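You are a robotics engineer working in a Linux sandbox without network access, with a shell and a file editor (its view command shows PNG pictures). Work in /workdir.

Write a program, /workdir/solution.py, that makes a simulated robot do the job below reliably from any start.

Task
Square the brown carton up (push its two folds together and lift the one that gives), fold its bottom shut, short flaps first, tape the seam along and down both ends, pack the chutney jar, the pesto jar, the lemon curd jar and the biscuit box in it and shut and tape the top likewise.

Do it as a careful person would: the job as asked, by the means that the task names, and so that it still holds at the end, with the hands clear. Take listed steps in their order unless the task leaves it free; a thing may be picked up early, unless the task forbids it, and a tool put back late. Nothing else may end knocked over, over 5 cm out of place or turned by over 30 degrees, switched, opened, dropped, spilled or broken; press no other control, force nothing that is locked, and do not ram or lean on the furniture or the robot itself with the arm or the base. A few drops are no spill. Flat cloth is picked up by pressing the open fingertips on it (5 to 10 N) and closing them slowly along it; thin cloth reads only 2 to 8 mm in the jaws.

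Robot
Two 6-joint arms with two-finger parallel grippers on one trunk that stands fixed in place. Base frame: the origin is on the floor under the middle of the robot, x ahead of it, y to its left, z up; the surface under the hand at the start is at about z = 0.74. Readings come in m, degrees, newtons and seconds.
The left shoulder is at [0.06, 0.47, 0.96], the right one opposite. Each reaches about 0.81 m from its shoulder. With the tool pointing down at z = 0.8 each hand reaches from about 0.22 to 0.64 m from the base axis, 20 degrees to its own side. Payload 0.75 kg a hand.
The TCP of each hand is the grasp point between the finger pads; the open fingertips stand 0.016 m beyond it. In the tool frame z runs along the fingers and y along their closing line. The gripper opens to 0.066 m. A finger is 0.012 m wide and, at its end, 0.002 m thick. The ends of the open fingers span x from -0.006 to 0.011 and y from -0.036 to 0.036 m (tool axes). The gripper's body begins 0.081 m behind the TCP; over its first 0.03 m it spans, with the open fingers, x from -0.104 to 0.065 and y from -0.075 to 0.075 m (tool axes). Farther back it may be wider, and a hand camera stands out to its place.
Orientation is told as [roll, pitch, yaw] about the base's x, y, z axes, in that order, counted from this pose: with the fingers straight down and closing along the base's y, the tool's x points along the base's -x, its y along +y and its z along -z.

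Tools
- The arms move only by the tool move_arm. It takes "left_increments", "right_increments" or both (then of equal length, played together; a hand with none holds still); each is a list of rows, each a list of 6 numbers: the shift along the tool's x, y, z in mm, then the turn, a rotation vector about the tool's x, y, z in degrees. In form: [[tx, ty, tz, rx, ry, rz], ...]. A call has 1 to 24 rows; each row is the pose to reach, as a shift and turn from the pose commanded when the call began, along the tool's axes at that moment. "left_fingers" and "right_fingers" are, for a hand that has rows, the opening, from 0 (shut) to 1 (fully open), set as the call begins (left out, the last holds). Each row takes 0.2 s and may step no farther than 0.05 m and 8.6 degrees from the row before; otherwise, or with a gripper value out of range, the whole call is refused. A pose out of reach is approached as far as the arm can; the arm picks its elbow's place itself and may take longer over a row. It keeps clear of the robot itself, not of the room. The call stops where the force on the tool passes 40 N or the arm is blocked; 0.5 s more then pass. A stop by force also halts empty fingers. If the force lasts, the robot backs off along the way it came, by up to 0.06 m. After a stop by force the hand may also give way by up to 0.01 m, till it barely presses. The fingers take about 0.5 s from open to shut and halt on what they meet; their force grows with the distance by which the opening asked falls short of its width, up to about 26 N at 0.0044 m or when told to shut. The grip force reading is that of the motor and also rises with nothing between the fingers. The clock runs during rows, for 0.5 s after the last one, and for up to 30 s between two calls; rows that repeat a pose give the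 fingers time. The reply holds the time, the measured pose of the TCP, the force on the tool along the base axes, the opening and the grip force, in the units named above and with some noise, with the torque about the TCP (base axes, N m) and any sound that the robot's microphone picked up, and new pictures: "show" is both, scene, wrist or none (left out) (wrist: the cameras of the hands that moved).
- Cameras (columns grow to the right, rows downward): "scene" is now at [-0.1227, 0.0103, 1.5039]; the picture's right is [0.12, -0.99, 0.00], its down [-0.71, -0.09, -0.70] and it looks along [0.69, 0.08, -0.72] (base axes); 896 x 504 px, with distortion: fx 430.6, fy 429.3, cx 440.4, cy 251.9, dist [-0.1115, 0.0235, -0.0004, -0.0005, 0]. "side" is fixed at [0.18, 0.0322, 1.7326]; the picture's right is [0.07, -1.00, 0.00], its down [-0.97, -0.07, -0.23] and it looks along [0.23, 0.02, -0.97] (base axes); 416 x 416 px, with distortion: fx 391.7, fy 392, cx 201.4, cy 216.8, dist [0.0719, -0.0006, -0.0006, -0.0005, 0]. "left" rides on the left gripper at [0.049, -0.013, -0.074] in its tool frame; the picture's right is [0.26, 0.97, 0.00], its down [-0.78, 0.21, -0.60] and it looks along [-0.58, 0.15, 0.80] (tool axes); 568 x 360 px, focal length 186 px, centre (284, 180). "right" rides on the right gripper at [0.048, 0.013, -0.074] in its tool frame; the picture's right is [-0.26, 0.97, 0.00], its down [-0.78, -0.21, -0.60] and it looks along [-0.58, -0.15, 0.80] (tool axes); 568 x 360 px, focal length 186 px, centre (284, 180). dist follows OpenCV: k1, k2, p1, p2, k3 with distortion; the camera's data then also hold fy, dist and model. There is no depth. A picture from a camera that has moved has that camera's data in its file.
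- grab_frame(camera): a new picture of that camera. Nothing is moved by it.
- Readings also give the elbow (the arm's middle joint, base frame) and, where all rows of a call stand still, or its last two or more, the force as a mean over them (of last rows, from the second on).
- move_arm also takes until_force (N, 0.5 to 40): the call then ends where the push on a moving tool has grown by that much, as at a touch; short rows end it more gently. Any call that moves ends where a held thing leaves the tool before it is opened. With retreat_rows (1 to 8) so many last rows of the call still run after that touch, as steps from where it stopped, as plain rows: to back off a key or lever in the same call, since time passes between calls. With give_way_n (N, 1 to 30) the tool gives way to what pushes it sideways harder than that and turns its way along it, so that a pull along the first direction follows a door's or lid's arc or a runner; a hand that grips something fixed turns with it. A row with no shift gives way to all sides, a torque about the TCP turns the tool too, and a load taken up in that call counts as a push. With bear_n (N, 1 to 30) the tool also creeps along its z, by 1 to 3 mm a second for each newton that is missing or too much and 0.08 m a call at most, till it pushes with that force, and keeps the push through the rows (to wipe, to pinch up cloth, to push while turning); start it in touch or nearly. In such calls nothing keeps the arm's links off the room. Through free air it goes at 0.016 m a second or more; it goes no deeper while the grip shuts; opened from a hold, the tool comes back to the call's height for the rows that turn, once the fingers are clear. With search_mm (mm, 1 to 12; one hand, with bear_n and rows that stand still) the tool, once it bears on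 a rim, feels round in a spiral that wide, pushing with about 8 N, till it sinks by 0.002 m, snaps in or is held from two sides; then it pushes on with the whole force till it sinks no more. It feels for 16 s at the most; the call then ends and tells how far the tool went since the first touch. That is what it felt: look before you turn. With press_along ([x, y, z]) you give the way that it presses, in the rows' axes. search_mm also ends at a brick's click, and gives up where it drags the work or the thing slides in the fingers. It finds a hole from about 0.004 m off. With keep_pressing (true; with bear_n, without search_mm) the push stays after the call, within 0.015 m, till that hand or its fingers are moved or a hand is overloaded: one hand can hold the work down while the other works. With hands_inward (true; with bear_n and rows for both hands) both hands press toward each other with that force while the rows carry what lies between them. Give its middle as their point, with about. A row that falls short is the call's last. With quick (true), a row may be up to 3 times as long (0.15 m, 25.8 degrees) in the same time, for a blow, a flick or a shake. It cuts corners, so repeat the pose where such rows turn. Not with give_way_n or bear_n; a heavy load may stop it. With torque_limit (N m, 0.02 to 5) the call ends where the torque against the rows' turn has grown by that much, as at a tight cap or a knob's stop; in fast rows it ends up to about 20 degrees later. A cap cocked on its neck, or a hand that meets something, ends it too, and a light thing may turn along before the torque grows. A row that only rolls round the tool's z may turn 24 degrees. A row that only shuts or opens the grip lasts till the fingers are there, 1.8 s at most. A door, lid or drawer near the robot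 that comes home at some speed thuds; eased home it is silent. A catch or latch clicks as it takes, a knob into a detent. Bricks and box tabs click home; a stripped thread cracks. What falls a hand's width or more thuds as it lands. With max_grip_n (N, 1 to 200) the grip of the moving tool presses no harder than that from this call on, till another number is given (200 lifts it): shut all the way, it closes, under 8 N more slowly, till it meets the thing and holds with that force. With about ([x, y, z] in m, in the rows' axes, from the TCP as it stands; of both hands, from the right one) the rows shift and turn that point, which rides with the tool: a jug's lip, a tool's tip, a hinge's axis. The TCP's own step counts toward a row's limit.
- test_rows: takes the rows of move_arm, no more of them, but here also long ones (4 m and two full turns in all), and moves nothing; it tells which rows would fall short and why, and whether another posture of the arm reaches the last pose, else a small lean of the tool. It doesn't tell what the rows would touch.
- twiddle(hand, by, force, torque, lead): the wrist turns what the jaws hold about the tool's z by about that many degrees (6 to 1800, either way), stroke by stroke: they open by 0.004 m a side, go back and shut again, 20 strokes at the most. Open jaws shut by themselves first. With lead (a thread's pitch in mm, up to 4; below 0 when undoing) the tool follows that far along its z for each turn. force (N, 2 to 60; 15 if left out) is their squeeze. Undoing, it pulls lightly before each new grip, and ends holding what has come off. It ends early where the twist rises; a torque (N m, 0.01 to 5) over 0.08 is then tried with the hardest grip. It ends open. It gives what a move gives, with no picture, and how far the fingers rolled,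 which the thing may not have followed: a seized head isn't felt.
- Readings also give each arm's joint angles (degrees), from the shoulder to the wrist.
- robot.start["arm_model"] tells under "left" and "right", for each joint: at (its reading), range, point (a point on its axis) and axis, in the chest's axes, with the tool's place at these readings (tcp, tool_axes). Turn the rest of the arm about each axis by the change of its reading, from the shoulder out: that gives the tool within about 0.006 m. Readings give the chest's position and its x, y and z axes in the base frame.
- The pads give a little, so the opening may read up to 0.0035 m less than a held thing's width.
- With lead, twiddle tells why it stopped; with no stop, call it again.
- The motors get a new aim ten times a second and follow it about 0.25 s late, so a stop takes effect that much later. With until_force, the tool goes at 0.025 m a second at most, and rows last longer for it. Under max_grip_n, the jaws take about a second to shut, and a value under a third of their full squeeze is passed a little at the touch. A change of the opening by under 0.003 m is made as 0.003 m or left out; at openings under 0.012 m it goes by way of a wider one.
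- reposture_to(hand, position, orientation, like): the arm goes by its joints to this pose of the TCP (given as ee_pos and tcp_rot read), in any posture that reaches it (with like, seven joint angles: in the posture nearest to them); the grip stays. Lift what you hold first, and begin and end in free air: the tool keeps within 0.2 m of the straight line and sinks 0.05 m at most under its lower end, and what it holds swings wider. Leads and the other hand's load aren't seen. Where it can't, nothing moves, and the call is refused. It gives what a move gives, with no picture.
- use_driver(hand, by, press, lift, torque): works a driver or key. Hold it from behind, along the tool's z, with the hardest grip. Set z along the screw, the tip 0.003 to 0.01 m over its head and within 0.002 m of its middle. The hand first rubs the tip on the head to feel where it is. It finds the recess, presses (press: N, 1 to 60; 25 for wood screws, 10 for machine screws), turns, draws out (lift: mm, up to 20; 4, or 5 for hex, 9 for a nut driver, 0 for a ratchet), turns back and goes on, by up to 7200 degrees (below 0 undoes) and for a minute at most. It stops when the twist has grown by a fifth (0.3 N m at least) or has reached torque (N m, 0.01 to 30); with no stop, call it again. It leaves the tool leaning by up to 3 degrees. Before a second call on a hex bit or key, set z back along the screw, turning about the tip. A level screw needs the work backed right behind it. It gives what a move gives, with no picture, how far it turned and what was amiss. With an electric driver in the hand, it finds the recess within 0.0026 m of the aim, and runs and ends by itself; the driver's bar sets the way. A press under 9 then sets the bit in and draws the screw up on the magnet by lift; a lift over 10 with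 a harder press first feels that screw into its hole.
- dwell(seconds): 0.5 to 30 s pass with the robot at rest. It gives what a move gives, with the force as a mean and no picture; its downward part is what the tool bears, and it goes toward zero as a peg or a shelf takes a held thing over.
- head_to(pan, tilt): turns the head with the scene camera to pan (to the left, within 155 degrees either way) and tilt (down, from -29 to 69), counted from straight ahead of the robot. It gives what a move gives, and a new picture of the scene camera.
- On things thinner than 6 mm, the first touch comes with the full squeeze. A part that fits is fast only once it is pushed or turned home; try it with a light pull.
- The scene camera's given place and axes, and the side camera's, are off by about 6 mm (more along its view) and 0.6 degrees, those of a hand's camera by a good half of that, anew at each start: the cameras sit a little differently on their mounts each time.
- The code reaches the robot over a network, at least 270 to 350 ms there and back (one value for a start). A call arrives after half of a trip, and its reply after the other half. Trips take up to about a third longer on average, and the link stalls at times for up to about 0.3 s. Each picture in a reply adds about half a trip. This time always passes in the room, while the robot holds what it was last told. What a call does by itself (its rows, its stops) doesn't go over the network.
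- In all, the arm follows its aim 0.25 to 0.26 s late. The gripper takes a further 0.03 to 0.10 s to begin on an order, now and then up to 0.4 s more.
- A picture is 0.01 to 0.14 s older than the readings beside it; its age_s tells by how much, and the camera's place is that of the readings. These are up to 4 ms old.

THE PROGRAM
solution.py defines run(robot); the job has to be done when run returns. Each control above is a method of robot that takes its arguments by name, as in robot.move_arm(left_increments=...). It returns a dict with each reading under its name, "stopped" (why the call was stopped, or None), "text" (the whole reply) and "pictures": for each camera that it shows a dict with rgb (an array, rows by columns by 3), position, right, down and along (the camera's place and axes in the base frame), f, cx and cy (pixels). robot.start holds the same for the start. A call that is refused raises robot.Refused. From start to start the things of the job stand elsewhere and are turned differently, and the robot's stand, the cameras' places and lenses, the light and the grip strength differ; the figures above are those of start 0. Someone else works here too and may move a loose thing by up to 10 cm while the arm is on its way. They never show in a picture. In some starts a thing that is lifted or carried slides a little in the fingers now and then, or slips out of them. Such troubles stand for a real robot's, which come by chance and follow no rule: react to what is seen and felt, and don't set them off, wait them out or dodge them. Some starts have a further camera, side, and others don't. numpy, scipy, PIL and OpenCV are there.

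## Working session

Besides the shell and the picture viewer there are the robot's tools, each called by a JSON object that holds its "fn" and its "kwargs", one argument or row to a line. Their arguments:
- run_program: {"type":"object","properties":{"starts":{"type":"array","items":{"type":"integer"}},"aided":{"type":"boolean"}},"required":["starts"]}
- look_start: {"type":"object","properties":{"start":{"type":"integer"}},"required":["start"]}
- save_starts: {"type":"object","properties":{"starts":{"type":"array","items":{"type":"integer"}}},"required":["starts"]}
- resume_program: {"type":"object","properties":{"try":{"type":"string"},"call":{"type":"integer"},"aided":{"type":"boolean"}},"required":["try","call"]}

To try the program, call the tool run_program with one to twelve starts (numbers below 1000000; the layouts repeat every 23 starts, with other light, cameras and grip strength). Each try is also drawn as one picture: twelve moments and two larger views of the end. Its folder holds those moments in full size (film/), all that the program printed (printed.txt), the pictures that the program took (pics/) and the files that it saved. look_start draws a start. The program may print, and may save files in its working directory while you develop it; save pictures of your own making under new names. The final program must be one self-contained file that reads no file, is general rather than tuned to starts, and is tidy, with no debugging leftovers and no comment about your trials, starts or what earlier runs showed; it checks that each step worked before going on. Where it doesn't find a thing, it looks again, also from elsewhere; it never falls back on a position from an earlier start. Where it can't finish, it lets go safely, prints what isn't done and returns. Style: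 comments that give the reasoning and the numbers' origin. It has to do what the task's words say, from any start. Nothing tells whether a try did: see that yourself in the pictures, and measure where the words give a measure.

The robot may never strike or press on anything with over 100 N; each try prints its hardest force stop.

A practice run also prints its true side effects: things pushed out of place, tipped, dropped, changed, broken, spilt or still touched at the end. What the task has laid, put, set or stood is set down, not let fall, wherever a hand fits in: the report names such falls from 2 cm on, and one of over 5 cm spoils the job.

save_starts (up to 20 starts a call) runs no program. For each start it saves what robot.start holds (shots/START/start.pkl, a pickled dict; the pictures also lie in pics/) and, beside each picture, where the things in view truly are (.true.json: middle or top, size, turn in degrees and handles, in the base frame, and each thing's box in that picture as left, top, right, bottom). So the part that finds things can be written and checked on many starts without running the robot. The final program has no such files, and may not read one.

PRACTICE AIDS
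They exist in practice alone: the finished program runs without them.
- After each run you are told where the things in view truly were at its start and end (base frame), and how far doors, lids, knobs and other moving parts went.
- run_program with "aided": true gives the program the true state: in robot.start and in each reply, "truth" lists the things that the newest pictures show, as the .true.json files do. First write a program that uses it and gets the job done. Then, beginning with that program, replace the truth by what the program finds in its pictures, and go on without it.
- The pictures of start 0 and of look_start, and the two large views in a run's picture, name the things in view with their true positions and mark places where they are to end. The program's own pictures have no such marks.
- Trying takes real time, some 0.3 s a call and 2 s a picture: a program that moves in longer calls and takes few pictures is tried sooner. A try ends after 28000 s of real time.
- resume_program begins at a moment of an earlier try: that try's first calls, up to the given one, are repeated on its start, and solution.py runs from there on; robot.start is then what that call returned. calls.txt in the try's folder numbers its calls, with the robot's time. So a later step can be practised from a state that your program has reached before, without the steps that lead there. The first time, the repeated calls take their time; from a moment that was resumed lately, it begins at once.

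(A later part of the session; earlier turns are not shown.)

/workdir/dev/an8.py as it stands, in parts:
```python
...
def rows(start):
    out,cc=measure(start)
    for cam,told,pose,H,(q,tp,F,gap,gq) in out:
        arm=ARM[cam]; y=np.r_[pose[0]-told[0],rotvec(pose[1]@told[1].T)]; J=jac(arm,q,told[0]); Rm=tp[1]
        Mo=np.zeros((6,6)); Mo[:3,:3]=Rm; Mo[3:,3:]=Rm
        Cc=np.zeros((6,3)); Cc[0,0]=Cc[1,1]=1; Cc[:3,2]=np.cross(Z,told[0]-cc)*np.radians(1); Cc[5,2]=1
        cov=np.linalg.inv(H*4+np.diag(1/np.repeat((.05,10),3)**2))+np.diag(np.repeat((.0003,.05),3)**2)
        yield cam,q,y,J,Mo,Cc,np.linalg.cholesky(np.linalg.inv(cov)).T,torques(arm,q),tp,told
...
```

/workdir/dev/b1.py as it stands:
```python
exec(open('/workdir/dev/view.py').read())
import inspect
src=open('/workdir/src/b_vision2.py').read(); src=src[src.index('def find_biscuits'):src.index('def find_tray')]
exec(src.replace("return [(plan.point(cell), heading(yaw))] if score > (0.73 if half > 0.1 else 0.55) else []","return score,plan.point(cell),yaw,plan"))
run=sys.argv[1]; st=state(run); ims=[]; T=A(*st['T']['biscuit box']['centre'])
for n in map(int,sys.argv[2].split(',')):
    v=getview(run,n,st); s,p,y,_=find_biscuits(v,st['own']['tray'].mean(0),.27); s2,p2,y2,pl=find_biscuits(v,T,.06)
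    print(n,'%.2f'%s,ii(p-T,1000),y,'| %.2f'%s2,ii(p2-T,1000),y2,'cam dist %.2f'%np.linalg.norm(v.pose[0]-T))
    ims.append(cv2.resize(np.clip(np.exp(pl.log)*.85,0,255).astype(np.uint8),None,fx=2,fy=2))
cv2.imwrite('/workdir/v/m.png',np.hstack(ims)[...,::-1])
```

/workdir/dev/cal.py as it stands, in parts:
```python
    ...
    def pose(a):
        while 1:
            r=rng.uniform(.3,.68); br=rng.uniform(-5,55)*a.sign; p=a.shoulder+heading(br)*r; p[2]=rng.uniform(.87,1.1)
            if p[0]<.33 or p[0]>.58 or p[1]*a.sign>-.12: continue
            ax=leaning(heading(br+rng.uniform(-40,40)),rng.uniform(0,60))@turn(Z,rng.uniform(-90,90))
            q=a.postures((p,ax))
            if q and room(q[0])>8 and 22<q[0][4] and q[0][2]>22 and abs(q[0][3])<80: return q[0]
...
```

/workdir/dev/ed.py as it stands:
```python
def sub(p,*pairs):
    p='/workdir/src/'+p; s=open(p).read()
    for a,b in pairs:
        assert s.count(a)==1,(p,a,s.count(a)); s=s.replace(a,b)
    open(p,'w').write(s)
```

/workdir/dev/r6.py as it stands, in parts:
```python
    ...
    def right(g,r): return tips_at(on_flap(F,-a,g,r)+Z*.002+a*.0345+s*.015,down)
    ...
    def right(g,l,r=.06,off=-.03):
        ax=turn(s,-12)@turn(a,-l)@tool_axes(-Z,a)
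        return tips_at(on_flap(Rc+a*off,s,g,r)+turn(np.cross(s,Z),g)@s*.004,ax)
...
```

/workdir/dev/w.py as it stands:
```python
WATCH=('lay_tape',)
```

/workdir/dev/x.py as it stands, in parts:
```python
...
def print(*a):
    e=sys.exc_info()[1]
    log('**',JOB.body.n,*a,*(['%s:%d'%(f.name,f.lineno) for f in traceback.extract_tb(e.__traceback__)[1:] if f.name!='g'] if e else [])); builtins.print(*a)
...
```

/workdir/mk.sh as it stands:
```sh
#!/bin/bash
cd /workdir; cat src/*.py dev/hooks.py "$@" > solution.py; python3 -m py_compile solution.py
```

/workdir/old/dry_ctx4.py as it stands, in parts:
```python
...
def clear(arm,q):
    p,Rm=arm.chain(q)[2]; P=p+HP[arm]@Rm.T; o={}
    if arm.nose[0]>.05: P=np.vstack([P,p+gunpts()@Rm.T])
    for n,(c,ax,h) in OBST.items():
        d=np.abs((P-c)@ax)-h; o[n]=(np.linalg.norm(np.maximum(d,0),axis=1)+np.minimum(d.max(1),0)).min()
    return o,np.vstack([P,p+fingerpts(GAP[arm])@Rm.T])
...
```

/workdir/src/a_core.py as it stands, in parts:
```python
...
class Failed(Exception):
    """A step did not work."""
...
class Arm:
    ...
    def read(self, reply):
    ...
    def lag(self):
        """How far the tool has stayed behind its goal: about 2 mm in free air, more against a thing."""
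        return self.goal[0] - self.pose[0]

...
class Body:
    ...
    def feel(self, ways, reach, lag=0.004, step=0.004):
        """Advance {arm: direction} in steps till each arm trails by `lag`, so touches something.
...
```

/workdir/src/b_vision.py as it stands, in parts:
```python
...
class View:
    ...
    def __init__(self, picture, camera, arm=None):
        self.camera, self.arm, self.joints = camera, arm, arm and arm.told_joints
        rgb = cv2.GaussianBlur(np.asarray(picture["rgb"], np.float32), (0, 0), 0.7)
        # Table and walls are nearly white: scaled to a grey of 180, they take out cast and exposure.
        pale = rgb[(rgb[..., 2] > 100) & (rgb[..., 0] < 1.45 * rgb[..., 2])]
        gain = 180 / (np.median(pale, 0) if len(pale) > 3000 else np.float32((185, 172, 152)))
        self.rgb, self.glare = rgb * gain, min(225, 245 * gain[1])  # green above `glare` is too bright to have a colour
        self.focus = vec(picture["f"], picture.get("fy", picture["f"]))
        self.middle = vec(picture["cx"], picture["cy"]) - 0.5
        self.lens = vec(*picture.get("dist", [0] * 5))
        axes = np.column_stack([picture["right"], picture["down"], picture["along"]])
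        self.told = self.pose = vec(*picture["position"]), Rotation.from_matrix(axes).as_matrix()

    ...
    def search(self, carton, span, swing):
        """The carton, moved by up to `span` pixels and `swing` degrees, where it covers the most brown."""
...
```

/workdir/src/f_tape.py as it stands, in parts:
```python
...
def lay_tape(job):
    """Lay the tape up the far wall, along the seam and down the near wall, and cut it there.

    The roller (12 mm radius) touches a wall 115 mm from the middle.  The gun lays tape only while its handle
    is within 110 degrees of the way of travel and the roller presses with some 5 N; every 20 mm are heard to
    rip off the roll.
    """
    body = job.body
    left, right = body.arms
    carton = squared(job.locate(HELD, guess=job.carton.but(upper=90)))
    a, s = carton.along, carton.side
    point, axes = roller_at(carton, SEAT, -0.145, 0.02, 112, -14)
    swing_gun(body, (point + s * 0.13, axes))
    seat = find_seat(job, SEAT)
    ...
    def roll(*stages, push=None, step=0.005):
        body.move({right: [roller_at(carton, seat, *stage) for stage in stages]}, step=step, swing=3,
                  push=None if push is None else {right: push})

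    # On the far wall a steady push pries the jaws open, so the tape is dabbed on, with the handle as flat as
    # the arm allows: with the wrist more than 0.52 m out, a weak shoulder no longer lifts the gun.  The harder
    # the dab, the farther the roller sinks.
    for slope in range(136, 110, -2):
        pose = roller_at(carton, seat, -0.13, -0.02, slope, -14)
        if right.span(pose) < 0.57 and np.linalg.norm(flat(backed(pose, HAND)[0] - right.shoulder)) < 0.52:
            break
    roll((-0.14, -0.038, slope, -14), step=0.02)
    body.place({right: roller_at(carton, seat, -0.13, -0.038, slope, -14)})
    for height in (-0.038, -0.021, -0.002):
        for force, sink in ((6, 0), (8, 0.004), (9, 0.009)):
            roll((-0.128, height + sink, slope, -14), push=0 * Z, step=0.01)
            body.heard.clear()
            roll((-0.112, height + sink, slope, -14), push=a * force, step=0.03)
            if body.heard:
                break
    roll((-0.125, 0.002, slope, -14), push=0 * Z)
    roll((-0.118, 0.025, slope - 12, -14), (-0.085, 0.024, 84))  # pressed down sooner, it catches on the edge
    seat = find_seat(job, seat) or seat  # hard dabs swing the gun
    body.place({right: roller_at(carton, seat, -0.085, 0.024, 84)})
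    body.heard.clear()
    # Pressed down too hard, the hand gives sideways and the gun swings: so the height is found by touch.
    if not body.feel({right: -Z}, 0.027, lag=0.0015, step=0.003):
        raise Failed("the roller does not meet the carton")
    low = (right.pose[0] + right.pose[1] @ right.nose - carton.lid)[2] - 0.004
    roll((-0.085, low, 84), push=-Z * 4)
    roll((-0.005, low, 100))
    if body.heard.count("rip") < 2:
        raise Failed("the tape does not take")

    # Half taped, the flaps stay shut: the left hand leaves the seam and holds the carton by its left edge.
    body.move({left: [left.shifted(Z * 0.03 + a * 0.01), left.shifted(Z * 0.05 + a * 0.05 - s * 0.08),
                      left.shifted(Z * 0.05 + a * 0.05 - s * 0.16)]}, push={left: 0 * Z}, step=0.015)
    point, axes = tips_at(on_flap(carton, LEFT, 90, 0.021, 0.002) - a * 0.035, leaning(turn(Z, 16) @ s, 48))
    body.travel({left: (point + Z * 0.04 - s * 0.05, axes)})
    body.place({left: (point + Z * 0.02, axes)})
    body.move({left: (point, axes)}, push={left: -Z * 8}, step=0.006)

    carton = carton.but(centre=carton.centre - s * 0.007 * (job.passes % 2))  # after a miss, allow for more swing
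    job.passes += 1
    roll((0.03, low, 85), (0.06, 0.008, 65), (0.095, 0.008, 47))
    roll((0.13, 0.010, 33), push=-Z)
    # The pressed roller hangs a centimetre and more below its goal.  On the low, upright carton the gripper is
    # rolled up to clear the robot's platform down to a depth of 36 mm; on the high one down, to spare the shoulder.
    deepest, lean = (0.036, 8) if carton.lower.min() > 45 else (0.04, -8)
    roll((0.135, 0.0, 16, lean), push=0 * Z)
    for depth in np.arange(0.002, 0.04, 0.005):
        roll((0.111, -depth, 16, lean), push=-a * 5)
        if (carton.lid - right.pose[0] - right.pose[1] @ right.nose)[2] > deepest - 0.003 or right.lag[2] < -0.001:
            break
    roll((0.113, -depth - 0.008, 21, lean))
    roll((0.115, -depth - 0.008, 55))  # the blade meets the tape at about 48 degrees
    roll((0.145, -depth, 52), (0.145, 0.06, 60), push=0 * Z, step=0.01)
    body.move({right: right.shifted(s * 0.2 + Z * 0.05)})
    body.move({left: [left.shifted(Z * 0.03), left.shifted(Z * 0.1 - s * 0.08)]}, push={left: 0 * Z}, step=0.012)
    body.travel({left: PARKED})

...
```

```bash
cd /workdir && python3 - <<'E'
exec(open('/workdir/dev/ed.py').read())
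sub('b_vision.py',("""        pale = rgb[(rgb[..., 2] > 100) & (rgb[..., 0] < 1.45 * rgb[..., 2])]
""","""        blue = rgb[..., 2]
        pale = rgb[(blue > max(0.65 * np.percentile(blue, 95), 70)) & (rgb[..., 0] < 1.9 * blue)]
"""))
E
./mk.sh dev/x.py dev/w.py; python3 dev/b1.py 123_start57 643,645,647,653,656,791,799; ./TR 123_start57 322 345 | cut -c1-200; cat TT; cat TS; ./TS 123
```

```text
643 0.90 (0 -2 30) -33 | 0.89 (-0 -2 30) -32 cam dist 0.32
645 0.91 (-0 -3 30) -32 | 0.90 (-1 -3 30) -33 cam dist 0.31
647 0.88 (0 -2 30) -33 | 0.88 (-0 -2 30) -33 cam dist 0.34
653 0.91 (-1 -2 30) -34 | 0.91 (-0 -2 30) -34 cam dist 0.20
656 0.86 (-1 -2 30) -33 | 0.86 (-1 -2 30) -33 cam dist 0.16
791 0.86 (-1 -3 30) -33 | 0.85 (-1 -2 30) -33 cam dist 0.16
799 0.91 (0 -2 30) -33 | 0.90 (-0 -2 30) -33 cam dist 0.32

322 take_gun:1714 r(425 -628 802) lag(1 1 -2) F(2 -1 3)
323 take_gun:1715 r(425 -628 751) lag(1 1 -1) F(1 -1 3)
324 take_gun:1715 r(426 -626 749) lag(0 -1 1) F(-2 0 2)
325 take_gun:1716 r(425 -626 749) lag(1 -1 1) F(-3 1 -2)
326 take_gun:1716 r(426 -626 750) lag(0 -1 0) F(-0 -1 0) g22.0
327 take_gun:1721 r(463 -612 968) lag(1 -0 2) F(2 -1 -9) g22.0
328 take_gun:1722 r(463 -612 968) lag(0 -0 2) F(2 -1 -4) g22.0
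329 take_gun:1722 r(462 -613 968) lag(1 1 2) F(1 1 -5) g21.7
333 swing_gun:1735 r(415 -299 1027) lag(-32 70 97) F(1 0 -8) g21.7
334 swing_gun:1735 r(448 -311 1054) lag(0 3 3) F(2 0 -7) g21.7
335 swing_gun:1736 r(403 -297 938) lag(2 0 -3) F(-0 1 -1)
336 let_go:2220 l(313 -73 933) lag(-0 2 -9) F(0 -3 1) r(474 -373 1102) lag(0 0 -0) F(1 -0 -5)
337 let_go:2223 l(290 -54 1020) lag(-1 1 -13) F(1 -3 -5)
338 let_go:2226 l(300 271 1070) lag(-1 -1 -4) F(4 -5 1)
340 let_go:2226 r(299 -268 1070) lag(0 -2 -5) F(1 -1 -5)
345 fold_left_flap:1595 l(447 14 1014) lag(1 -1 3) F(-8 5 1)
#!/bin/bash
# TT run from to : compact tape trace with sounds
python3 - "$@" <<'P'
import sys,re
run,a,b=sys.argv[1],int(sys.argv[2]),int(sys.argv[3])
heard={int(m[1]):m[2] for m in re.finditer(r'\[(\d+)\] heard: ([^\n]*)',open('/workdir/runs/%s/log.txt'%run).read())}
L=open('/workdir/runs/%s/trace.txt'%run).read().split('\n')
for i,l in enumerate(L):
    if not l or l[0]==' ': continue
    n=int(l.split()[0])
    if not a<=n<=b or ' r(' not in l: continue
    t=L[i+1] if L[i+1].startswith(' ') else ''
    m=re.search(r'T \((\d+ -?\d+) \d+\) yaw (-?\d+).*roller(\(.*?\)) read(\(.*?\)) goal(\(.*?\)) phi (\S+)',t)
    r=l[l.index(' r('):]
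    print(n,l.split()[1].split(':')[1][-2:],re.search(r'F\(.*?\) g[\d.]+',r)[0],'lz',re.search(r'lag\(\S+ \S+ (\S+)\)',r)[1],'C %s %s T%s R%s G%s p%s'%m.groups() if m else r[:20],heard.get(n,'').replace('rip','r').replace(', ',''))
P
#!/bin/bash
# TS run : per tape pass, lateral true-read offset and seat at key points
python3 - "$@" <<'P'
import sys,re,glob
for d in sorted(glob.glob('/workdir/runs/%s*/'%sys.argv[1])):
    L=open(d+'trace.txt').read().split('\n'); rows=[]; last=-99
    heard={int(m[1]):m[2] for m in re.finditer(r'\[(\d+)\] heard: ([^\n]*)',open(d+'log.txt').read())}
    for i,l in enumerate(L[:-1]):
        m=re.search(r'roller\((.*?)\) read\((.*?)\) goal\((.*?)\) phi (\S+).*seat (\S+) (\S+)',L[i+1])
        if m and l[:1].isdigit():
            n=int(l.split()[0]); T,R,G=([int(x) for x in m[k].split()] for k in(1,2,3))
            if n-last>30: rows.append([])
            last=n; rows[-1].append((n,T,R,G,m[4],m[5],m[6],heard.get(n,''),re.search(r'r\(.* g([\d.]+)',l)))
    for r in rows:
        o=d.split('/')[-2][4:]+' #%d'%r[0][0]
        pick=[[x for x in r if x[3][0]<-125 and x[3][2]<-30 and abs(x[3][1])<20][:1],[x for x in r if x[3][0]==-85 and x[3][2]==24][-1:],[x for x in r if abs(x[3][0]+5)<4][:1],[x for x in r if 85<x[3][0]<100][-1:],[x for x in r if 105<x[3][0]<115 and x[3][2]<0][:1]]
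        for p in pick:
            if p: x=p[0]; o+=' | T%d R%d %s %s'%(x[1][1],x[2][1],x[5],x[6])
        print(o,'rips',sum(x[7].count('rip') for x in r),'snap',sum(x[7].count('snap') for x in r))
P
start10 #331 | T3 R2 53.4 -10.5 | T-5 R0 52.0 -11.3 | T-7 R-2 51.8 -9.4 | T-4 R5 53.2 -16.3 | T1 R5 51.5 -6.3 rips 13 snap 1
start10 #738 | T5 R1 52.1 -11.3 | T-8 R-2 51.7 -9.6 | T-5 R0 52.0 -16.1 | T-6 R1 53.2 -7.3 rips 14 snap 2
start22 #279 | T4 R1 50.8 -10.8 | T-5 R1 50.8 -11.5 | T-7 R-1 50.4 -10.6 | T-1 R4 50.3 -10.8 | T-3 R2 50.2 -9.2 rips 14 snap 1
start22 #689 | T4 R1 50.1 -10.6 | T-5 R0 49.8 -11.5 | T-5 R-2 49.4 -10.0 | T-2 R3 49.6 -11.1 | T0 R1 48.9 -9.4 rips 14 snap 2
start47 #281 | T6 R6 52.1 -11.2 | T-6 R0 52.4 -11.9 | T1 R6 52.3 -10.8 rips 3 snap 0
start47 #394 | T5 R4 51.4 -11.1 | T-6 R2 52.1 -11.9 | T-5 R-1 51.4 -10.1 | T2 R7 52.1 -12.7 | T2 R6 52.5 -9.9 rips 14 snap 1
start47 #792 | T5 R3 51.7 -10.6 | T-4 R1 52.3 -11.9 | T-3 R1 51.8 -11.2 rips 4 snap 0
start47 #880 | T5 R3 52.1 -10.5 | T4 R1 52.0 -13.1 | T-5 R-1 52.1 -10.5 | T-1 R0 51.7 -12.6 | T-1 R0 52.3 -9.8 rips 16 snap 2
start48 #300 | T2 R3 48.7 -9.9 | T-8 R1 48.4 -11.2 | T-1 R-2 45.3 -9.9 | T0 R1 46.1 -12.0 | T4 R2 45.0 -7.7 rips 13 snap 1
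start48 #698 | T5 R3 49.9 -10.8 | T-5 R-1 48.5 -10.1 | T-2 R0 48.1 -13.2 | T-5 R2 50.1 -7.6 rips 14 snap 2
start5 #289 | T3 R1 50.9 -9.9 | T-2 R1 50.2 -10.4 | T-3 R-2 49.3 -8.1 | T-3 R2 50.9 -10.5 | T-1 R1 49.5 -6.6 rips 12 snap 1
start5 #680 | T4 R2 50.0 -10.8 | T-2 R1 49.9 -10.7 | T-2 R2 50.0 -9.6 | T-1 R1 49.7 -10.5 | T2 R4 50.5 -6.3 rips 11 snap 1
start52 #278 | T3 R4 51.1 -10.2 | T-6 R2 51.6 -11.8 | T-5 R0 50.7 -9.2 | T-1 R3 52.0 -12.1 | T-1 R3 51.5 -8.0 rips 13 snap 1
start52 #692 | T6 R6 52.1 -10.4 | T-6 R3 52.6 -11.5 | T-5 R1 51.7 -10.2 | T-5 R0 52.8 -11.8 | T-1 R4 53.5 -7.5 rips 14 snap 2
start57 #405 | T2 R2 50.9 -11.0 | T-8 R1 51.0 -10.5 | T-3 R0 49.0 -9.6 rips 5 snap 0
start57 #490 | T0 R2 50.0 -10.9 | T-3 R-1 47.8 -10.2 | T2 R5 48.1 -12.5 | T1 R3 47.5 -8.1 rips 13 snap 1
start62 #301 | T2 R1 51.0 -10.5 | T-3 R2 50.2 -11.0 | T-4 R-1 49.0 -9.6 | T-3 R3 49.8 -12.1 | T0 R4 49.0 -8.8 rips 13 snap 1
start62 #700 | T5 R1 50.5 -10.5 | T-5 R-1 50.4 -9.7 rips 4 snap 0
start62 #791 | T7 R4 50.8 -10.5 | T3 R0 50.8 -11.6 | T-5 R-1 50.3 -9.9 rips 5 snap 0
start62 #882 | T2 R0 50.8 -10.8 | T-7 R2 51.0 -11.5 | T-4 R0 50.0 -10.2 | T-1 R1 48.9 -13.1 | T-1 R4 50.3 -8.2 rips 14 snap 2
```

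```bash
cd /workdir && ./TT 123_start47 281 316; echo; ./TT 123_start47 812 833; echo; ./TT 123_start62 722 741; echo; ./TT 123_start57 425 441
```

```text
281 08 F(-14 -0 -6) g21.8 lz 4 C 366 -105 146 T(-147 6 -42) R(-140 6 -43) G(-140 1 -38) p124 
283 09 F(17 -0 -3) g21.8 lz 7 C 366 -105 146 T(-137 7 -44) R(-132 6 -46) G(-130 1 -38) p124 
285 09 F(8 0 -7) g21.8 lz 2 C 366 -105 146 T(-135 1 -38) R(-130 1 -40) G(-130 1 -38) p125 
287 12 F(17 0 -4) g21.8 lz 2 C 366 -105 146 T(-134 1 -38) R(-129 1 -40) G(-128 1 -38) p125 
289 14 F(18 -2 -4) g21.8 lz 1 C 366 -105 146 T(-116 0 -39) R(-107 0 -39) G(-112 1 -38) p124 r
291 12 F(-13 -1 -7) g21.8 lz -1 C 366 -105 146 T(-138 2 -21) R(-129 3 -21) G(-128 1 -21) p123 
293 14 F(19 -2 -3) g21.8 lz 4 C 366 -105 146 T(-116 2 -28) R(-106 2 -25) G(-112 1 -21) p123 r
295 12 F(-14 -1 -7) g21.8 lz 0 C 366 -105 146 T(-139 2 -4) R(-129 4 -2) G(-128 1 -2) p123 
297 14 F(20 -1 -3) g21.8 lz 4 C 366 -105 146 T(-116 2 -9) R(-105 2 -6) G(-112 1 -2) p123 r
299 17 F(-14 -0 -8) g21.8 lz 1 C 366 -105 146 T(-138 3 -3) R(-126 3 1) G(-125 1 2) p122 
301 18 F(13 4 1) g21.8 lz 24 C 366 -105 146 T(-110 0 13) R(-101 1 13) G(-85 1 24) p100 
303 18 F(-4 -4 -10) g21.8 lz 2 C 366 -105 146 T(-88 2 24) R(-82 3 22) G(-85 1 24) p83 
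306 20 F(10 7 2) g21.8 lz 6 C 366 -105 146 T(-86 -5 20) R(-81 3 18) G(-85 1 24) p84 
308 20 F(5 3 -5) g21.8 lz 0 C 366 -105 146 T(-91 -6 28) R(-85 0 24) G(-85 1 24) p83 
310 23 F(7 6 -0) g21.8 lz -3 C 366 -105 146 T(-91 -8 26) R(-86 -1 23) G(-85 1 21) p83 
312 26 F(6 5 1) g21.8 lz 1 C 366 -105 146 T(-91 -2 20) R(-85 4 18) G(-85 1 19) p83 
314 27 F(-2 -1 -1) g21.8 lz 6 C 366 -105 146 T(-12 1 14) R(-9 6 13) G(-5 0 19) p99 
316 16 F(6 3 2) g21.8 lz 4  r(276 -262 1014) la snap

812 18 F(11 2 -3) g21.8 lz 29 C 337 -118 147 T(-110 4 14) R(-102 1 13) G(-85 -0 24) p104 
814 18 F(2 2 -8) g21.8 lz 4 C 337 -118 147 T(-88 4 24) R(-83 2 21) G(-85 -0 24) p83 
817 20 F(10 7 -1) g21.8 lz 5 C 337 -118 147 T(-87 0 23) R(-82 4 20) G(-85 -0 24) p83 
819 20 F(9 6 -1) g21.8 lz 1 C 337 -118 147 T(-88 -4 26) R(-85 1 23) G(-85 -0 24) p83 
821 23 F(7 6 -2) g21.8 lz 1 C 337 -118 147 T(-89 -5 24) R(-86 -0 20) G(-85 -0 21) p83 
823 23 F(7 4 -1) g21.8 lz -1 C 337 -118 147 T(-90 -4 22) R(-85 0 19) G(-85 -0 18) p83 
825 23 F(6 4 -1) g21.8 lz -1 C 337 -118 147 T(-90 -5 19) R(-86 -1 16) G(-85 -0 15) p83 
827 23 F(2 2 -1) g21.8 lz -3 C 337 -118 147 T(-89 -4 18) R(-85 0 15) G(-85 -0 12) p83 
829 26 F(0 1 1) g21.8 lz -0 C 337 -118 147 T(-89 -4 14) R(-85 1 10) G(-85 -0 10) p83 
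831 27 F(0 1 3) g21.8 lz -1 C 337 -118 147 T(-11 -3 13) R(-8 1 11) G(-5 -0 10) p100 r
833 16 F(6 3 -0) g21.8 lz 3  r(250 -273 940) lag snap

722 18 F(3 2 -6) g21.6 lz 5 C 359 -119 147 T(-89 4 21) R(-84 -1 20) G(-84 -2 24) p84 
725 20 F(10 6 -3) g21.6 lz 5 C 359 -119 147 T(-86 -1 19) R(-83 1 19) G(-84 -2 24) p85 
727 20 F(7 4 -4) g21.6 lz 3 C 359 -119 147 T(-90 -3 20) R(-84 1 21) G(-84 -2 24) p84 
729 23 F(8 5 -1) g21.6 lz 4 C 359 -119 147 T(-92 -4 17) R(-86 -0 17) G(-85 -2 21) p83 
731 23 F(6 3 -1) g21.6 lz 3 C 359 -119 147 T(-89 -5 15) R(-84 -1 15) G(-85 -2 18) p84 
733 23 F(0 -1 -5) g21.6 lz -0 C 359 -119 147 T(-89 -5 15) R(-84 -1 15) G(-85 -2 15) p84 
735 23 F(1 1 -0) g21.6 lz -2 C 359 -119 147 T(-89 -5 13) R(-86 -2 14) G(-85 -2 12) p84 
737 26 F(-2 0 4) g21.6 lz -3 C 359 -119 147 T(-91 -6 13) R(-85 -3 13) G(-85 -2 10) p84 
739 27 F(0 0 4) g21.6 lz -2 C 359 -119 147 T(-8 -5 14) R(-7 -1 12) G(-5 -1 10) p101 r
741 16 F(2 1 -4) g21.6 lz 4  r(272 -272 939) lag snap

425 18 F(12 2 -1) g21.7 lz 33 C 359 -103 144 T(-111 -0 9) R(-101 -0 12) G(-85 -0 24) p106 
427 18 F(0 -0 -7) g21.7 lz 3 C 359 -103 144 T(-87 4 15) R(-82 2 21) G(-85 -0 24) p85 r
430 20 F(10 7 0) g21.7 lz 5 C 359 -103 144 T(-89 -8 13) R(-83 2 20) G(-85 -0 24) p85 
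432 20 F(9 7 1) g21.7 lz 1 C 359 -103 144 T(-89 -8 17) R(-84 1 23) G(-85 -0 24) p85 
434 23 F(9 6 1) g21.7 lz 1 C 359 -103 144 T(-91 -6 13) R(-86 2 20) G(-85 -0 21) p84 
436 23 F(9 6 1) g21.7 lz -2 C 359 -103 144 T(-91 -7 13) R(-86 1 20) G(-85 -0 18) p84 
438 26 F(7 5 7) g21.7 lz -4 C 359 -103 144 T(-90 -7 14) R(-86 -0 20) G(-85 -0 16) p85 
440 27 F(1 0 5) g21.7 lz -3 C 359 -103 144 T(-11 -3 14) R(-9 -0 18) G(-5 -0 16) p101 r
```

```bash
cd /workdir && cat > TU <<'E'
#!/bin/bash
# TU run : per pass, top part of the tape trace
python3 - "$@" <<'P'
import sys,re,glob
for d in sorted(glob.glob('/workdir/runs/%s*/'%sys.argv[1])):
    L=open(d+'trace.txt').read().split('\n'); rows=[]; last=-99
    heard={int(m[1]):m[2] for m in re.finditer(r'\[(\d+)\] heard: ([^\n]*)',open(d+'log.txt').read())}
    for i,l in enumerate(L[:-1]):
        m=re.search(r'roller\((.*?)\) read\((.*?)\) goal\((.*?)\) phi (\S+)',L[i+1])
        if m and l[:1].isdigit() and ' r(' in l:
            n=int(l.split()[0]); T,R,G=([int(x) for x in m[k].split()] for k in(1,2,3))
            if n-last>30: rows.append([])
            r=l[l.index(' r('):]; F=re.search(r'F\((.*?)\)',r)[1].split()
            h=heard.get(n,'').replace('rip','r').replace('snap','S').replace(', ','')
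            last=n; rows[-1].append((n,T,R,G,int(F[2]),h,m[4],re.search(r'u\((.*?)\)',L[i+1])[1]))
    for r in rows:
        o=d.split('/')[-2][9:]+' #%d '%r[0][0]
        k=[i for i,x in enumerate(r) if abs(x[3][0]+5)<4]
        if not k: continue
        k=k[0]
        o+='wall '+''.join(x[5] or '-' for x in r[:k] if -116<x[3][0]<-108)+' over '+''.join(x[5] for x in r[:k] if x[3][0]>-100)
        for x in r[k-1:k+1]: o+=' | a%d s%d z%d R%d G%d F%d p%s %s'%(*x[1],x[2][2],x[3][2],x[4],x[6],x[5])
        o+=' u '+r[k][7]+' | '+' '.join('%d,%d:%s'%(x[1][0],x[1][2],x[5]) for x in r[k+1:] if x[5])
        print(o)
P
E
chmod +x TU; ./TU 123
```

```text
10 #331 wall -r-r-r over r | a-84 s-5 z13 R17 G13 F6 p84  | a-1 s-7 z14 R16 G13 F4 p102 r u 90 90 90 90 | 41,13:rr 53,11:r 79,13:r 141,-13:r 117,-32:r 116,-40:r 168,42:S
10 #738 wall -r-rr over r | a-85 s-9 z13 R17 G13 F6 p84  | a-3 s-8 z14 R15 G13 F4 p101 r u 90 90 90 90 | 41,13:rrr 77,12:rr 138,-13:r 118,-31:r 117,-45:r 117,-57:Sr 122,-54:S
22 #279 wall rrr over r | a-91 s-6 z13 R12 G8 F5 p83 r | a-12 s-7 z13 R11 G8 F6 p100 r u 90 90 90 90 | 40,13:rrr 68,11:rr 91,12:r 117,-18:r 117,-25:r 116,-43:r 122,-55:S
22 #689 wall rrr over r | a-87 s-7 z12 R12 G8 F10 p84  | a-6 s-5 z14 R11 G8 F6 p101 r u 90 90 90 90 | 37,13:rr 66,12:rr 89,12:rr 117,-16:r 118,-23:r 122,-46:SrS
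47 #281 wall rrr over  | a-91 s-2 z20 R18 G19 F1 p83  | a-12 s1 z14 R13 G19 F-1 p99  u 90 90 90 90 | 
47 #394 wall rrr over r | a-91 s-8 z13 R12 G8 F6 p83 r | a-11 s-5 z14 R12 G8 F6 p101 r u 90 90 90 90 | 35,13:rrr 60,12:r 84,13:rr 117,-20:r 117,-22:r 117,-44:r 121,-53:S
47 #792 wall rrr over  | a-89 s-4 z14 R10 G10 F1 p83  | a-11 s-3 z13 R11 G10 F3 p100 r u 90 90 90 90 | 
47 #880 wall rrr over r | a-89 s-4 z14 R11 G10 F3 p83  | a-8 s-5 z14 R11 G10 F7 p101 rr u 90 90 90 90 | 36,13:rr 65,13:rr 88,12:r 136,-2:r 118,-19:r 118,-22:r 118,-42:r 122,-50:SrS
48 #300 wall rrr over r | a-91 s-10 z13 R13 G9 F6 p84 r | a-10 s-1 z13 R11 G9 F6 p101 r u 90 90 90 90 | 34,13:rrr 64,13:r 86,12:rr 117,-22:r 117,-45:r 121,-52:S
48 #698 wall ----r-r over r | a-88 s-8 z13 R15 G15 F3 p84 r | a-8 s-5 z13 R14 G15 F2 p100 r u 90 90 90 90 | 36,13:rr 60,12:rr 82,11:r 136,-3:r 118,-22:r 119,-46:r 118,-58:Sr 123,-52:S
5 #289 wall r---r over r | a-93 s-5 z13 R11 G6 F7 p85 r | a-9 s-3 z14 R8 G6 F4 p103 r u 90 90 90 90 | 38,13:rrr 65,12:rr 90,11:r 117,-21:r 115,-44:r 122,-52:S
5 #680 wall r---r over r | a-86 s-3 z13 R9 G9 F4 p85 r | a-9 s-2 z14 R8 G9 F2 p101 r u 90 90 90 90 | 39,13:rrr 70,12:r 91,12:rr 119,-22:r 124,-46:S
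52 #278 wall rrr over r | a-88 s-8 z13 R15 G11 F1 p84 r | a-4 s-5 z14 R13 G11 F5 p102 r u 90 90 90 90 | 39,13:rr 58,12:r 82,12:rr 117,-21:r 118,-43:r 122,-53:S
52 #692 wall rrr over r | a-85 s-6 z13 R14 G13 F3 p84 r | a-5 s-5 z13 R13 G13 F4 p101 r u 90 90 90 90 | 38,13:rr 58,12:rr 87,11:r 135,-2:r 118,-23:r 118,-44:r 122,-50:SrS
57 #405 wall rrr over r | a-90 s-7 z14 R20 G16 F7 p85  | a-11 s-3 z14 R18 G16 F5 p101 r u 90 90 90 90 | 
57 #490 wall rrr over r | a-92 s-9 z13 R17 G13 F6 p84 r | a-12 s-3 z13 R16 G13 F5 p101 r u 90 90 90 90 | 33,13:rr 54,12:rr 77,12:r 131,-4:r 118,-24:r 118,-43:r 123,-54:S
62 #301 wall rrr over r | a-88 s-6 z13 R14 G10 F5 p84 r | a-9 s-4 z14 R13 G10 F5 p101 r u 90 90 90 90 | 35,13:rrr 61,11:r 84,12:rr 116,-20:r 117,-45:r 121,-52:S
62 #700 wall rrr over  | a-91 s-6 z13 R13 G10 F4 p84  | a-8 s-5 z14 R12 G10 F4 p101 r u 90 90 90 90 | 
62 #791 wall rrr over r | a-89 s-6 z12 R14 G10 F5 p84  | a-8 s-5 z14 R13 G10 F5 p101 r u 90 90 90 90 | 
62 #882 wall rrr over r | a-91 s-6 z13 R16 G13 F5 p84 r | a-11 s-4 z13 R15 G13 F4 p101 r u 90 90 90 90 | 34,13:rr 59,12:rr 82,11:r 133,-4:r 118,-23:r 118,-45:r 118,-57:Sr 125,-53:S
```

```bash
cd /workdir && grep -h "heard" runs/123_start48/log.txt | sed -n 1,14p; ./TT 123_start48 318 372 | cut -c1-150
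```

```text
  [308] heard: rip
  [312] heard: rip
  [316] heard: rip
  [337] heard: rip
  [339] heard: rip
  [351] heard: rip, rip, rip
  [353] heard: rip
  [355] heard: rip, rip
  [361] heard: rip
  [371] heard: rip
  [377] heard: snap
  [708] heard: rip
  [722] heard: rip
  [730] heard: rip
318 17 F(-11 -0 -6) g22.3 lz 3 C 380 -99 147 T(-140 4 -8) R(-125 4 -0) G(-125 1 2) p122 
320 18 F(12 3 -1) g21.7 lz 24 C 380 -99 147 T(-109 2 13) R(-102 -0 13) G(-85 0 24) p101 
322 18 F(1 -0 -9) g21.7 lz 3 C 380 -99 147 T(-86 4 23) R(-81 3 21) G(-85 0 24) p85 
325 20 F(10 6 0) g21.7 lz 5 C 380 -99 147 T(-87 -4 19) R(-82 4 20) G(-85 0 24) p84 
327 20 F(10 7 1) g21.7 lz 2 C 380 -99 147 T(-90 -8 23) R(-85 1 22) G(-85 0 24) p84 
329 23 F(10 6 0) g21.7 lz 1 C 380 -99 147 T(-91 -9 20) R(-86 -1 20) G(-85 0 21) p84 
331 23 F(9 6 1) g21.7 lz 2 C 380 -99 147 T(-90 -8 16) R(-85 0 16) G(-85 0 18) p84 
333 23 F(9 6 1) g21.7 lz 1 C 380 -99 147 T(-90 -8 14) R(-86 -1 14) G(-85 0 15) p84 
335 23 F(9 6 2) g21.7 lz -2 C 380 -99 147 T(-90 -8 13) R(-86 -2 13) G(-85 0 12) p84 
337 26 F(7 5 6) g21.7 lz -4 C 380 -99 147 T(-91 -10 13) R(-86 -2 13) G(-85 0 9) p84 r
339 27 F(1 0 6) g21.7 lz -2 C 380 -99 147 T(-10 -1 13) R(-8 -2 11) G(-5 0 9) p101 r
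351 41 F(4 4 6) g21.7 lz -38 C 381 -97 147 T(34 2 13) R(34 2 12) G(95 2 8) p80 rrr
353 41 F(0 -6 1) g21.9 lz -17 C 381 -98 147 T(64 -1 13) R(69 0 10) G(95 1 8) p54 r
355 41 F(1 -9 0) g21.9 lz 1 C 381 -98 147 T(86 0 12) R(90 1 9) G(95 1 8) p45 rr
357 42 F(2 -10 -6) g21.7 lz 6 C 381 -98 147 T(135 -1 -1) R(136 2 0) G(130 1 10) p35 
359 46 F(2 -10 -3) g21.7 lz 4 C 381 -98 147 T(137 -2 -9) R(137 2 -9) G(135 1 -0) p17 
361 48 F(-7 13 -7) g22.3 lz 5 C 381 -98 147 T(117 4 -22) R(113 2 -11) G(111 1 -2) p20 r
363 48 F(-3 2 -2) g22.3 lz 4 C 381 -98 147 T(117 3 -25) R(112 1 -15) G(111 1 -7) p20 
365 48 F(-4 3 -1) g22.3 lz 3 C 381 -98 147 T(118 4 -30) R(112 1 -19) G(111 1 -12) p21 
367 48 F(-4 4 -1) g22.3 lz 4 C 381 -98 147 T(118 5 -37) R(112 1 -25) G(111 1 -17) p21 
369 48 F(-4 2 -1) g22.3 lz 3 C 381 -98 147 T(118 4 -40) R(112 1 -28) G(111 1 -22) p21 
371 48 F(-5 3 -1) g22.3 lz 4 C 381 -98 147 T(117 2 -45) R(111 1 -35) G(111 1 -27) p21 r
```

```bash
cd /workdir && CROP=340,170,580,380 SC=1.7 COLS=3 python3 dev/pic.py 123_start62:750,842 123_start47:325,843 123_start57:451 123_start48:346
```

```text
(1224, 714)
```

View /workdir/v/m.png

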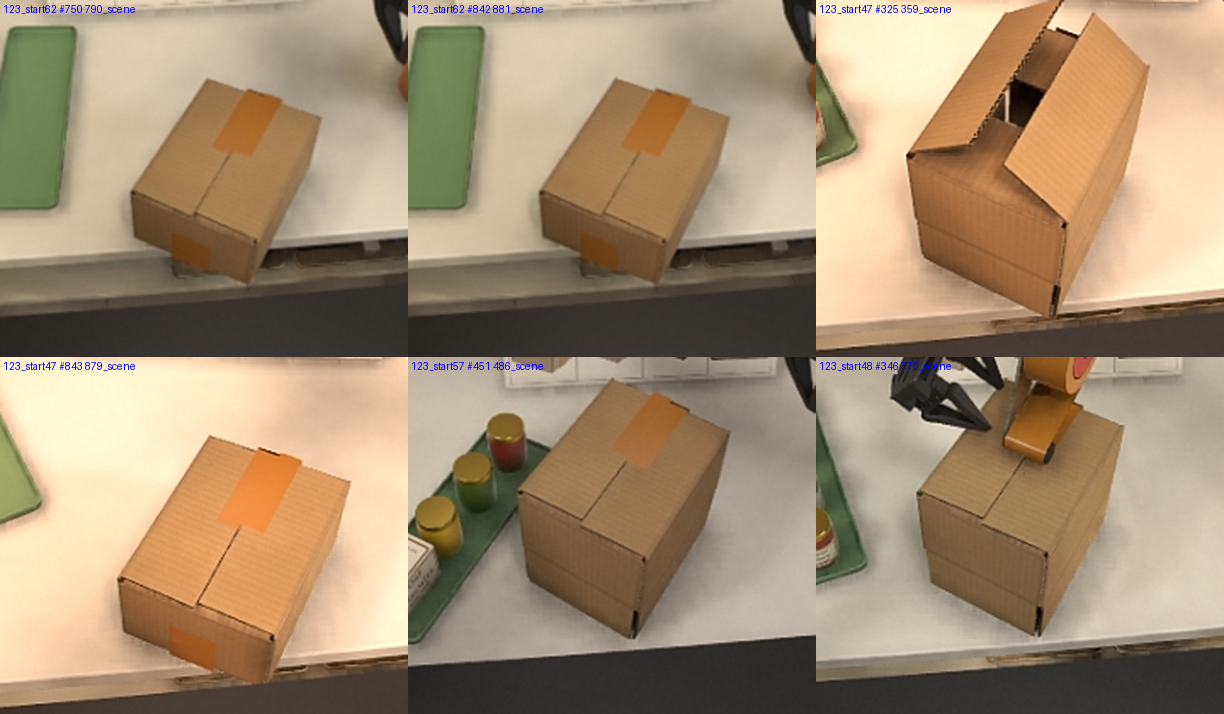

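```bash
cd /workdir && python3 - <<'E'
exec(open('/workdir/dev/ed.py').read())
sub('f_tape.py',("""    body.heard.clear()
    # Pressed down too hard, the hand gives sideways and the gun swings: so the height is found by touch.
    if not body.feel({right: -Z}, 0.027, lag=0.0015, step=0.003):
        raise Failed("the roller does not meet the carton")
    low = (right.pose[0] + right.pose[1] @ right.nose - carton.lid)[2] - 0.004
    roll((-0.085, low, 84), push=-Z * 4)
    roll((-0.005, low, 100))
    if body.heard.count("rip") < 2:
        raise Failed("the tape does not take")
""","""    # Pressed down too hard, the hand gives sideways and the gun swings: so the height is found by touch.
    body.feel({right: -Z}, 0.027, lag=0.0015, step=0.003)
    for _ in range(4):
        low = level() - 0.004
        roll((-0.085, low, 84), push=-Z * 4)
        if level() > low + 0.002:
            break
    else:
        raise Failed("the roller does not meet the carton")
    body.heard.clear()
    roll((-0.005, low, 100))
    if "rip" not in body.heard:
        raise Failed("the tape does not take")
"""),
("""                  push=None if push is None else {right: push})
""","""                  push=None if push is None else {right: push})

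    def level():
        return (right.pose[0] + right.pose[1] @ right.nose - carton.lid)[2]
"""),
("""        if (carton.lid - right.pose[0] - right.pose[1] @ right.nose)[2] > deepest - 0.003 or right.lag[2] < -0.001:""",
"""        if level() < 0.003 - deepest or right.lag[2] < -0.001:"""),
("""and the roller presses with some 5 N; every 20 mm are heard to
    rip off the roll.""","""and the roller presses with some 5 N; it is heard to rip off
    the roll."""))
E
./mk.sh dev/x.py dev/w.py && timeout 500 python3 dev/t1.py qbfpt 3 2>&1 | grep -E "==|FAIL|Error|Trace" | head -20; sed -n 1,60p dev/t1.py | cut -c1-200; cat src/g_turn.py
```

```text
== square_up done t 161
FAILED the roller does not meet the carton seal:232 lay_tape:165
== turn_over done t 407
== spread_flaps done t 463
== pack done t 635
FAILED the roller does not meet the carton seal:232 lay_tape:165
exec(open('/workdir/dev/dry.py').read())
for l in map(int,sys.argv[2:]):
    print('######',l); j=FakeJob(l); w=sys.argv[1]
    if 'q' in w: play(j,square_up)
    j.carton=standing(j.free_place(0.365, -0.09, TAPING, 0.08, 0.03)+vec(float(os.environ.get('DX',0)),float(os.environ.get('DY',0)),0),heading(float(os.environ.get('YAW',148))))
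    if 'b' in w: play(j,seal)
    j.carton=j.carton.but(upper=90)
    if 'f' in w: play(j,turn_over,spread_flaps)
    j.carton=standing(j.free_place(0.34, -0.055+max(0,j.edge-.28), PACKING, 0.06, 0.015),PACKING,True).but(upper=-26)
    if 'p' in w: play(j,pack)
    if 't' in w: play(j,seal)


# ----------------------------------------------------------------------------
# Turning the carton upright and opening its top for the hand.
# ----------------------------------------------------------------------------
def turn_over(job):
    """Squeeze the long walls and turn the carton half round between the hands.

    The right hand's open fingertips stand square on their wall and grip it; the left one's shut, slanting tips
    slide on theirs and are only the pivot.
    """
    body = job.body
    left, right = body.arms
    level, lifted = TABLE + 0.103, TABLE + 0.172  # by its centre of gravity; high enough for its corners to swing
    landed = TABLE + FLAP + HEIGHT + BOARD - (level - TABLE)

    def hands(place, yaw, roll, height, gap=0.0):
        # The right hand begins and ends rolled by 45 degrees, and its wrist is raised a little, or it would
        # meet the table.  The left one leans far enough to clear the carton, but keeps its camera above the jars.
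        a, s = heading(yaw), heading(yaw + 90)
        middle, half = flat(place) + Z * height, WIDTH / 2 + BOARD + gap
        back = turn(s, -45 - roll) @ a
        return {right: tips_at(middle + s * half, tool_axes(-s - back * back[2] * 0.17, back)),
                left: tips_at(middle - s * half, leaning(s, np.interp(height, (level, lifted), (44, 58))))}

    def squeeze(yaw, force):
        return {left: heading(yaw + 90) * force, right: heading(yaw + 90) * -force}

    if job.carton.lower.min() > 45:
        return
    for _ in range(3):
        start = job.locate(TAPED).centre, max(bearing(job.carton.along) % 360, 160)  # the squeeze turns it so far
        body.travel(hands(*start, 0, 0.97, 0.05), fingers={left: 0, right: 1})
        body.place(hands(*start, 0, level, 0.02))
        if np.linalg.norm(job.locate(TAPED).centre - start[0]) < 0.006:
            break
        body.move(hands(*start, 0, 0.97, 0.05))
    body.move(hands(*start, 0, level), step=0.006)
    body.move({}, push=squeeze(start[1], 7), rest=2)
    job.aloft = body.arms
    body.move(hands(*start, 0, level + 0.028), step=0.01)
    end = job.free_place(0.38, -0.07, heading(170), 0.08, 0.02), 170
    body.move(hands(*end, 0, lifted), push=squeeze(end[1], 7), step=0.01, swing=4)
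    for roll in (45, 90, 135, 180):
        body.move(hands(*end, roll, lifted), step=0.01)
        job.carton = standing(end[0], heading(end[1]), shut=True) if roll > 45 else job.carton.but(centre=end[0] + Z * job.carton.centre[2])
    body.move(hands(*end, 180, landed + 0.02), step=0.01, swing=4)
    body.move(hands(*end, 180, landed), step=0.006)
    job.aloft = ()
    body.move(hands(*end, 180, landed + 0.002, 0.02), push=squeeze(end[1], 0), step=0.008)
    body.move(hands(*end, 180, 0.97, 0.05))
    body.travel({left: PARKED, right: PARKED})
    job.locate(STANDING)


def long_hold(arm, carton, angle=None):
    side, tilt, offset = (LEFT, 10, 0.025) if arm.name == "left" else (RIGHT, -15, -0.01)
    return nip(carton, side, carton.upper[side] if angle is None else angle, carton.along, tilt, offset)


def short_hold(arm, carton, angle=None):
    side, back, tilt, offset = (NEAR, -carton.side, 10, 0) if arm.name == "left" else (FAR, carton.side, 19, 0.01)
    return nip(carton, side, carton.upper[side] if angle is None else angle, back, tilt, offset)


def take_both(job, hold):
    return take_flaps(job, {arm: functools.partial(hold, arm) for arm in job.body.arms[::-1]})


def bend_both(job, hold, stages):
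    """Take the two pinched flaps through stages of (carton, the flaps' angle), and let them go."""
    body = job.body
    job.aloft = body.arms
    body.move({arm: [hold(arm, *stage) for stage in stages] for arm in body.arms}, step=0.01, swing=4)
    job.aloft = ()
    leave_flaps(body, *body.arms)
    body.move({arm: arm.shifted(Z * 0.03) for arm in body.arms})
    body.travel(dict.fromkeys(body.arms, PARKED))


def for_packing(job):
    """The carton as it is to stand for packing: where it has to be farther ahead, it is farther left too, in reach."""
    ahead = max(0, job.edge + 0.06 - 0.34)
    return standing(job.free_place(0.34, -0.055 + ahead, PACKING, 0.06, 0.015), PACKING, shut=True)


def spread_flaps(job):
    """Carry the carton by its long flaps to where it is packed, and bend all four flaps out by 55 degrees.

    They come back to about 27, which lets the hand in.  Opposite flaps are bent together, or the carton would rise.
    """
    goal, raised = for_packing(job), changes(height=0.008)
    carton = take_both(job, long_hold)
    bend_both(job, long_hold, [(carton.changed(raised), -10), (goal.changed(raised), -15), (goal, -35), (goal, -56), (goal, -28)])
    job.locate(STANDING, guess=goal.but(upper=(*carton.upper[:2], -26, -26)))
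    carton = take_both(job, short_hold)
    bend_both(job, short_hold, [(carton, angle) for angle in (-15, -30, -42, -54, -40, -28)])
    if job.locate(STANDING, guess=carton.but(upper=-26)).upper.max() > -15:
        raise Failed("the top flaps do not stay spread")


def draw_to(job, goal):
    """Slide the upright carton by its spread long flaps till it stands like `goal`."""
    for _ in range(4):
        if astray(job.carton, goal) < 0.025:
            return
        carton = take_both(job, long_hold)
        bend_both(job, long_hold, [(carton, -22), (goal, -22)])
        job.locate(STANDING, guess=goal.but(upper=carton.upper))
    raise Failed("the carton does not follow the hands")
```

```bash
cd /workdir && grep -n "pose" dev/dry.py | cut -c1-220 | head
```

```text
33:            a.joints=a.told_joints=PARKED; a.told=a.pose=a.chain(a.joints)[2]; a.gap=.0035; a.force=np.zeros(3); a.lose_command()
34:            def aim(pose,a=a,f=Arm.aim):
35:                q0=a.goal_joints; r=f(a,pose); s.tr[a].append((a.goal_joints,np.abs(a.goal_joints-q0).max())); return r
37:    def reposture(s,a,q): a.joints=a.told_joints=q; a.told=a.pose=a.chain(q)[2]; a.lose_command(); a.lost=False
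52:            a.pose=a.goal; a.joints=a.told_joints=a.goal_joints; a.sent=rows[a][-1]; t=s.tr[a]; s.tr[a]=[]
```

```bash
cd /workdir && sed -i '52s/a.pose=a.goal;/a.pose=(a.goal[0]-a.push*.0007*(a.nose[0]>.05),a.goal[1]);/' dev/dry.py && timeout 500 python3 dev/t1.py bt 3 2>&1 | grep -E "==|FAIL|Error|Trace" | head
```

```text
Traceback (most recent call last):
TypeError: argument of type 'H' is not iterable
```

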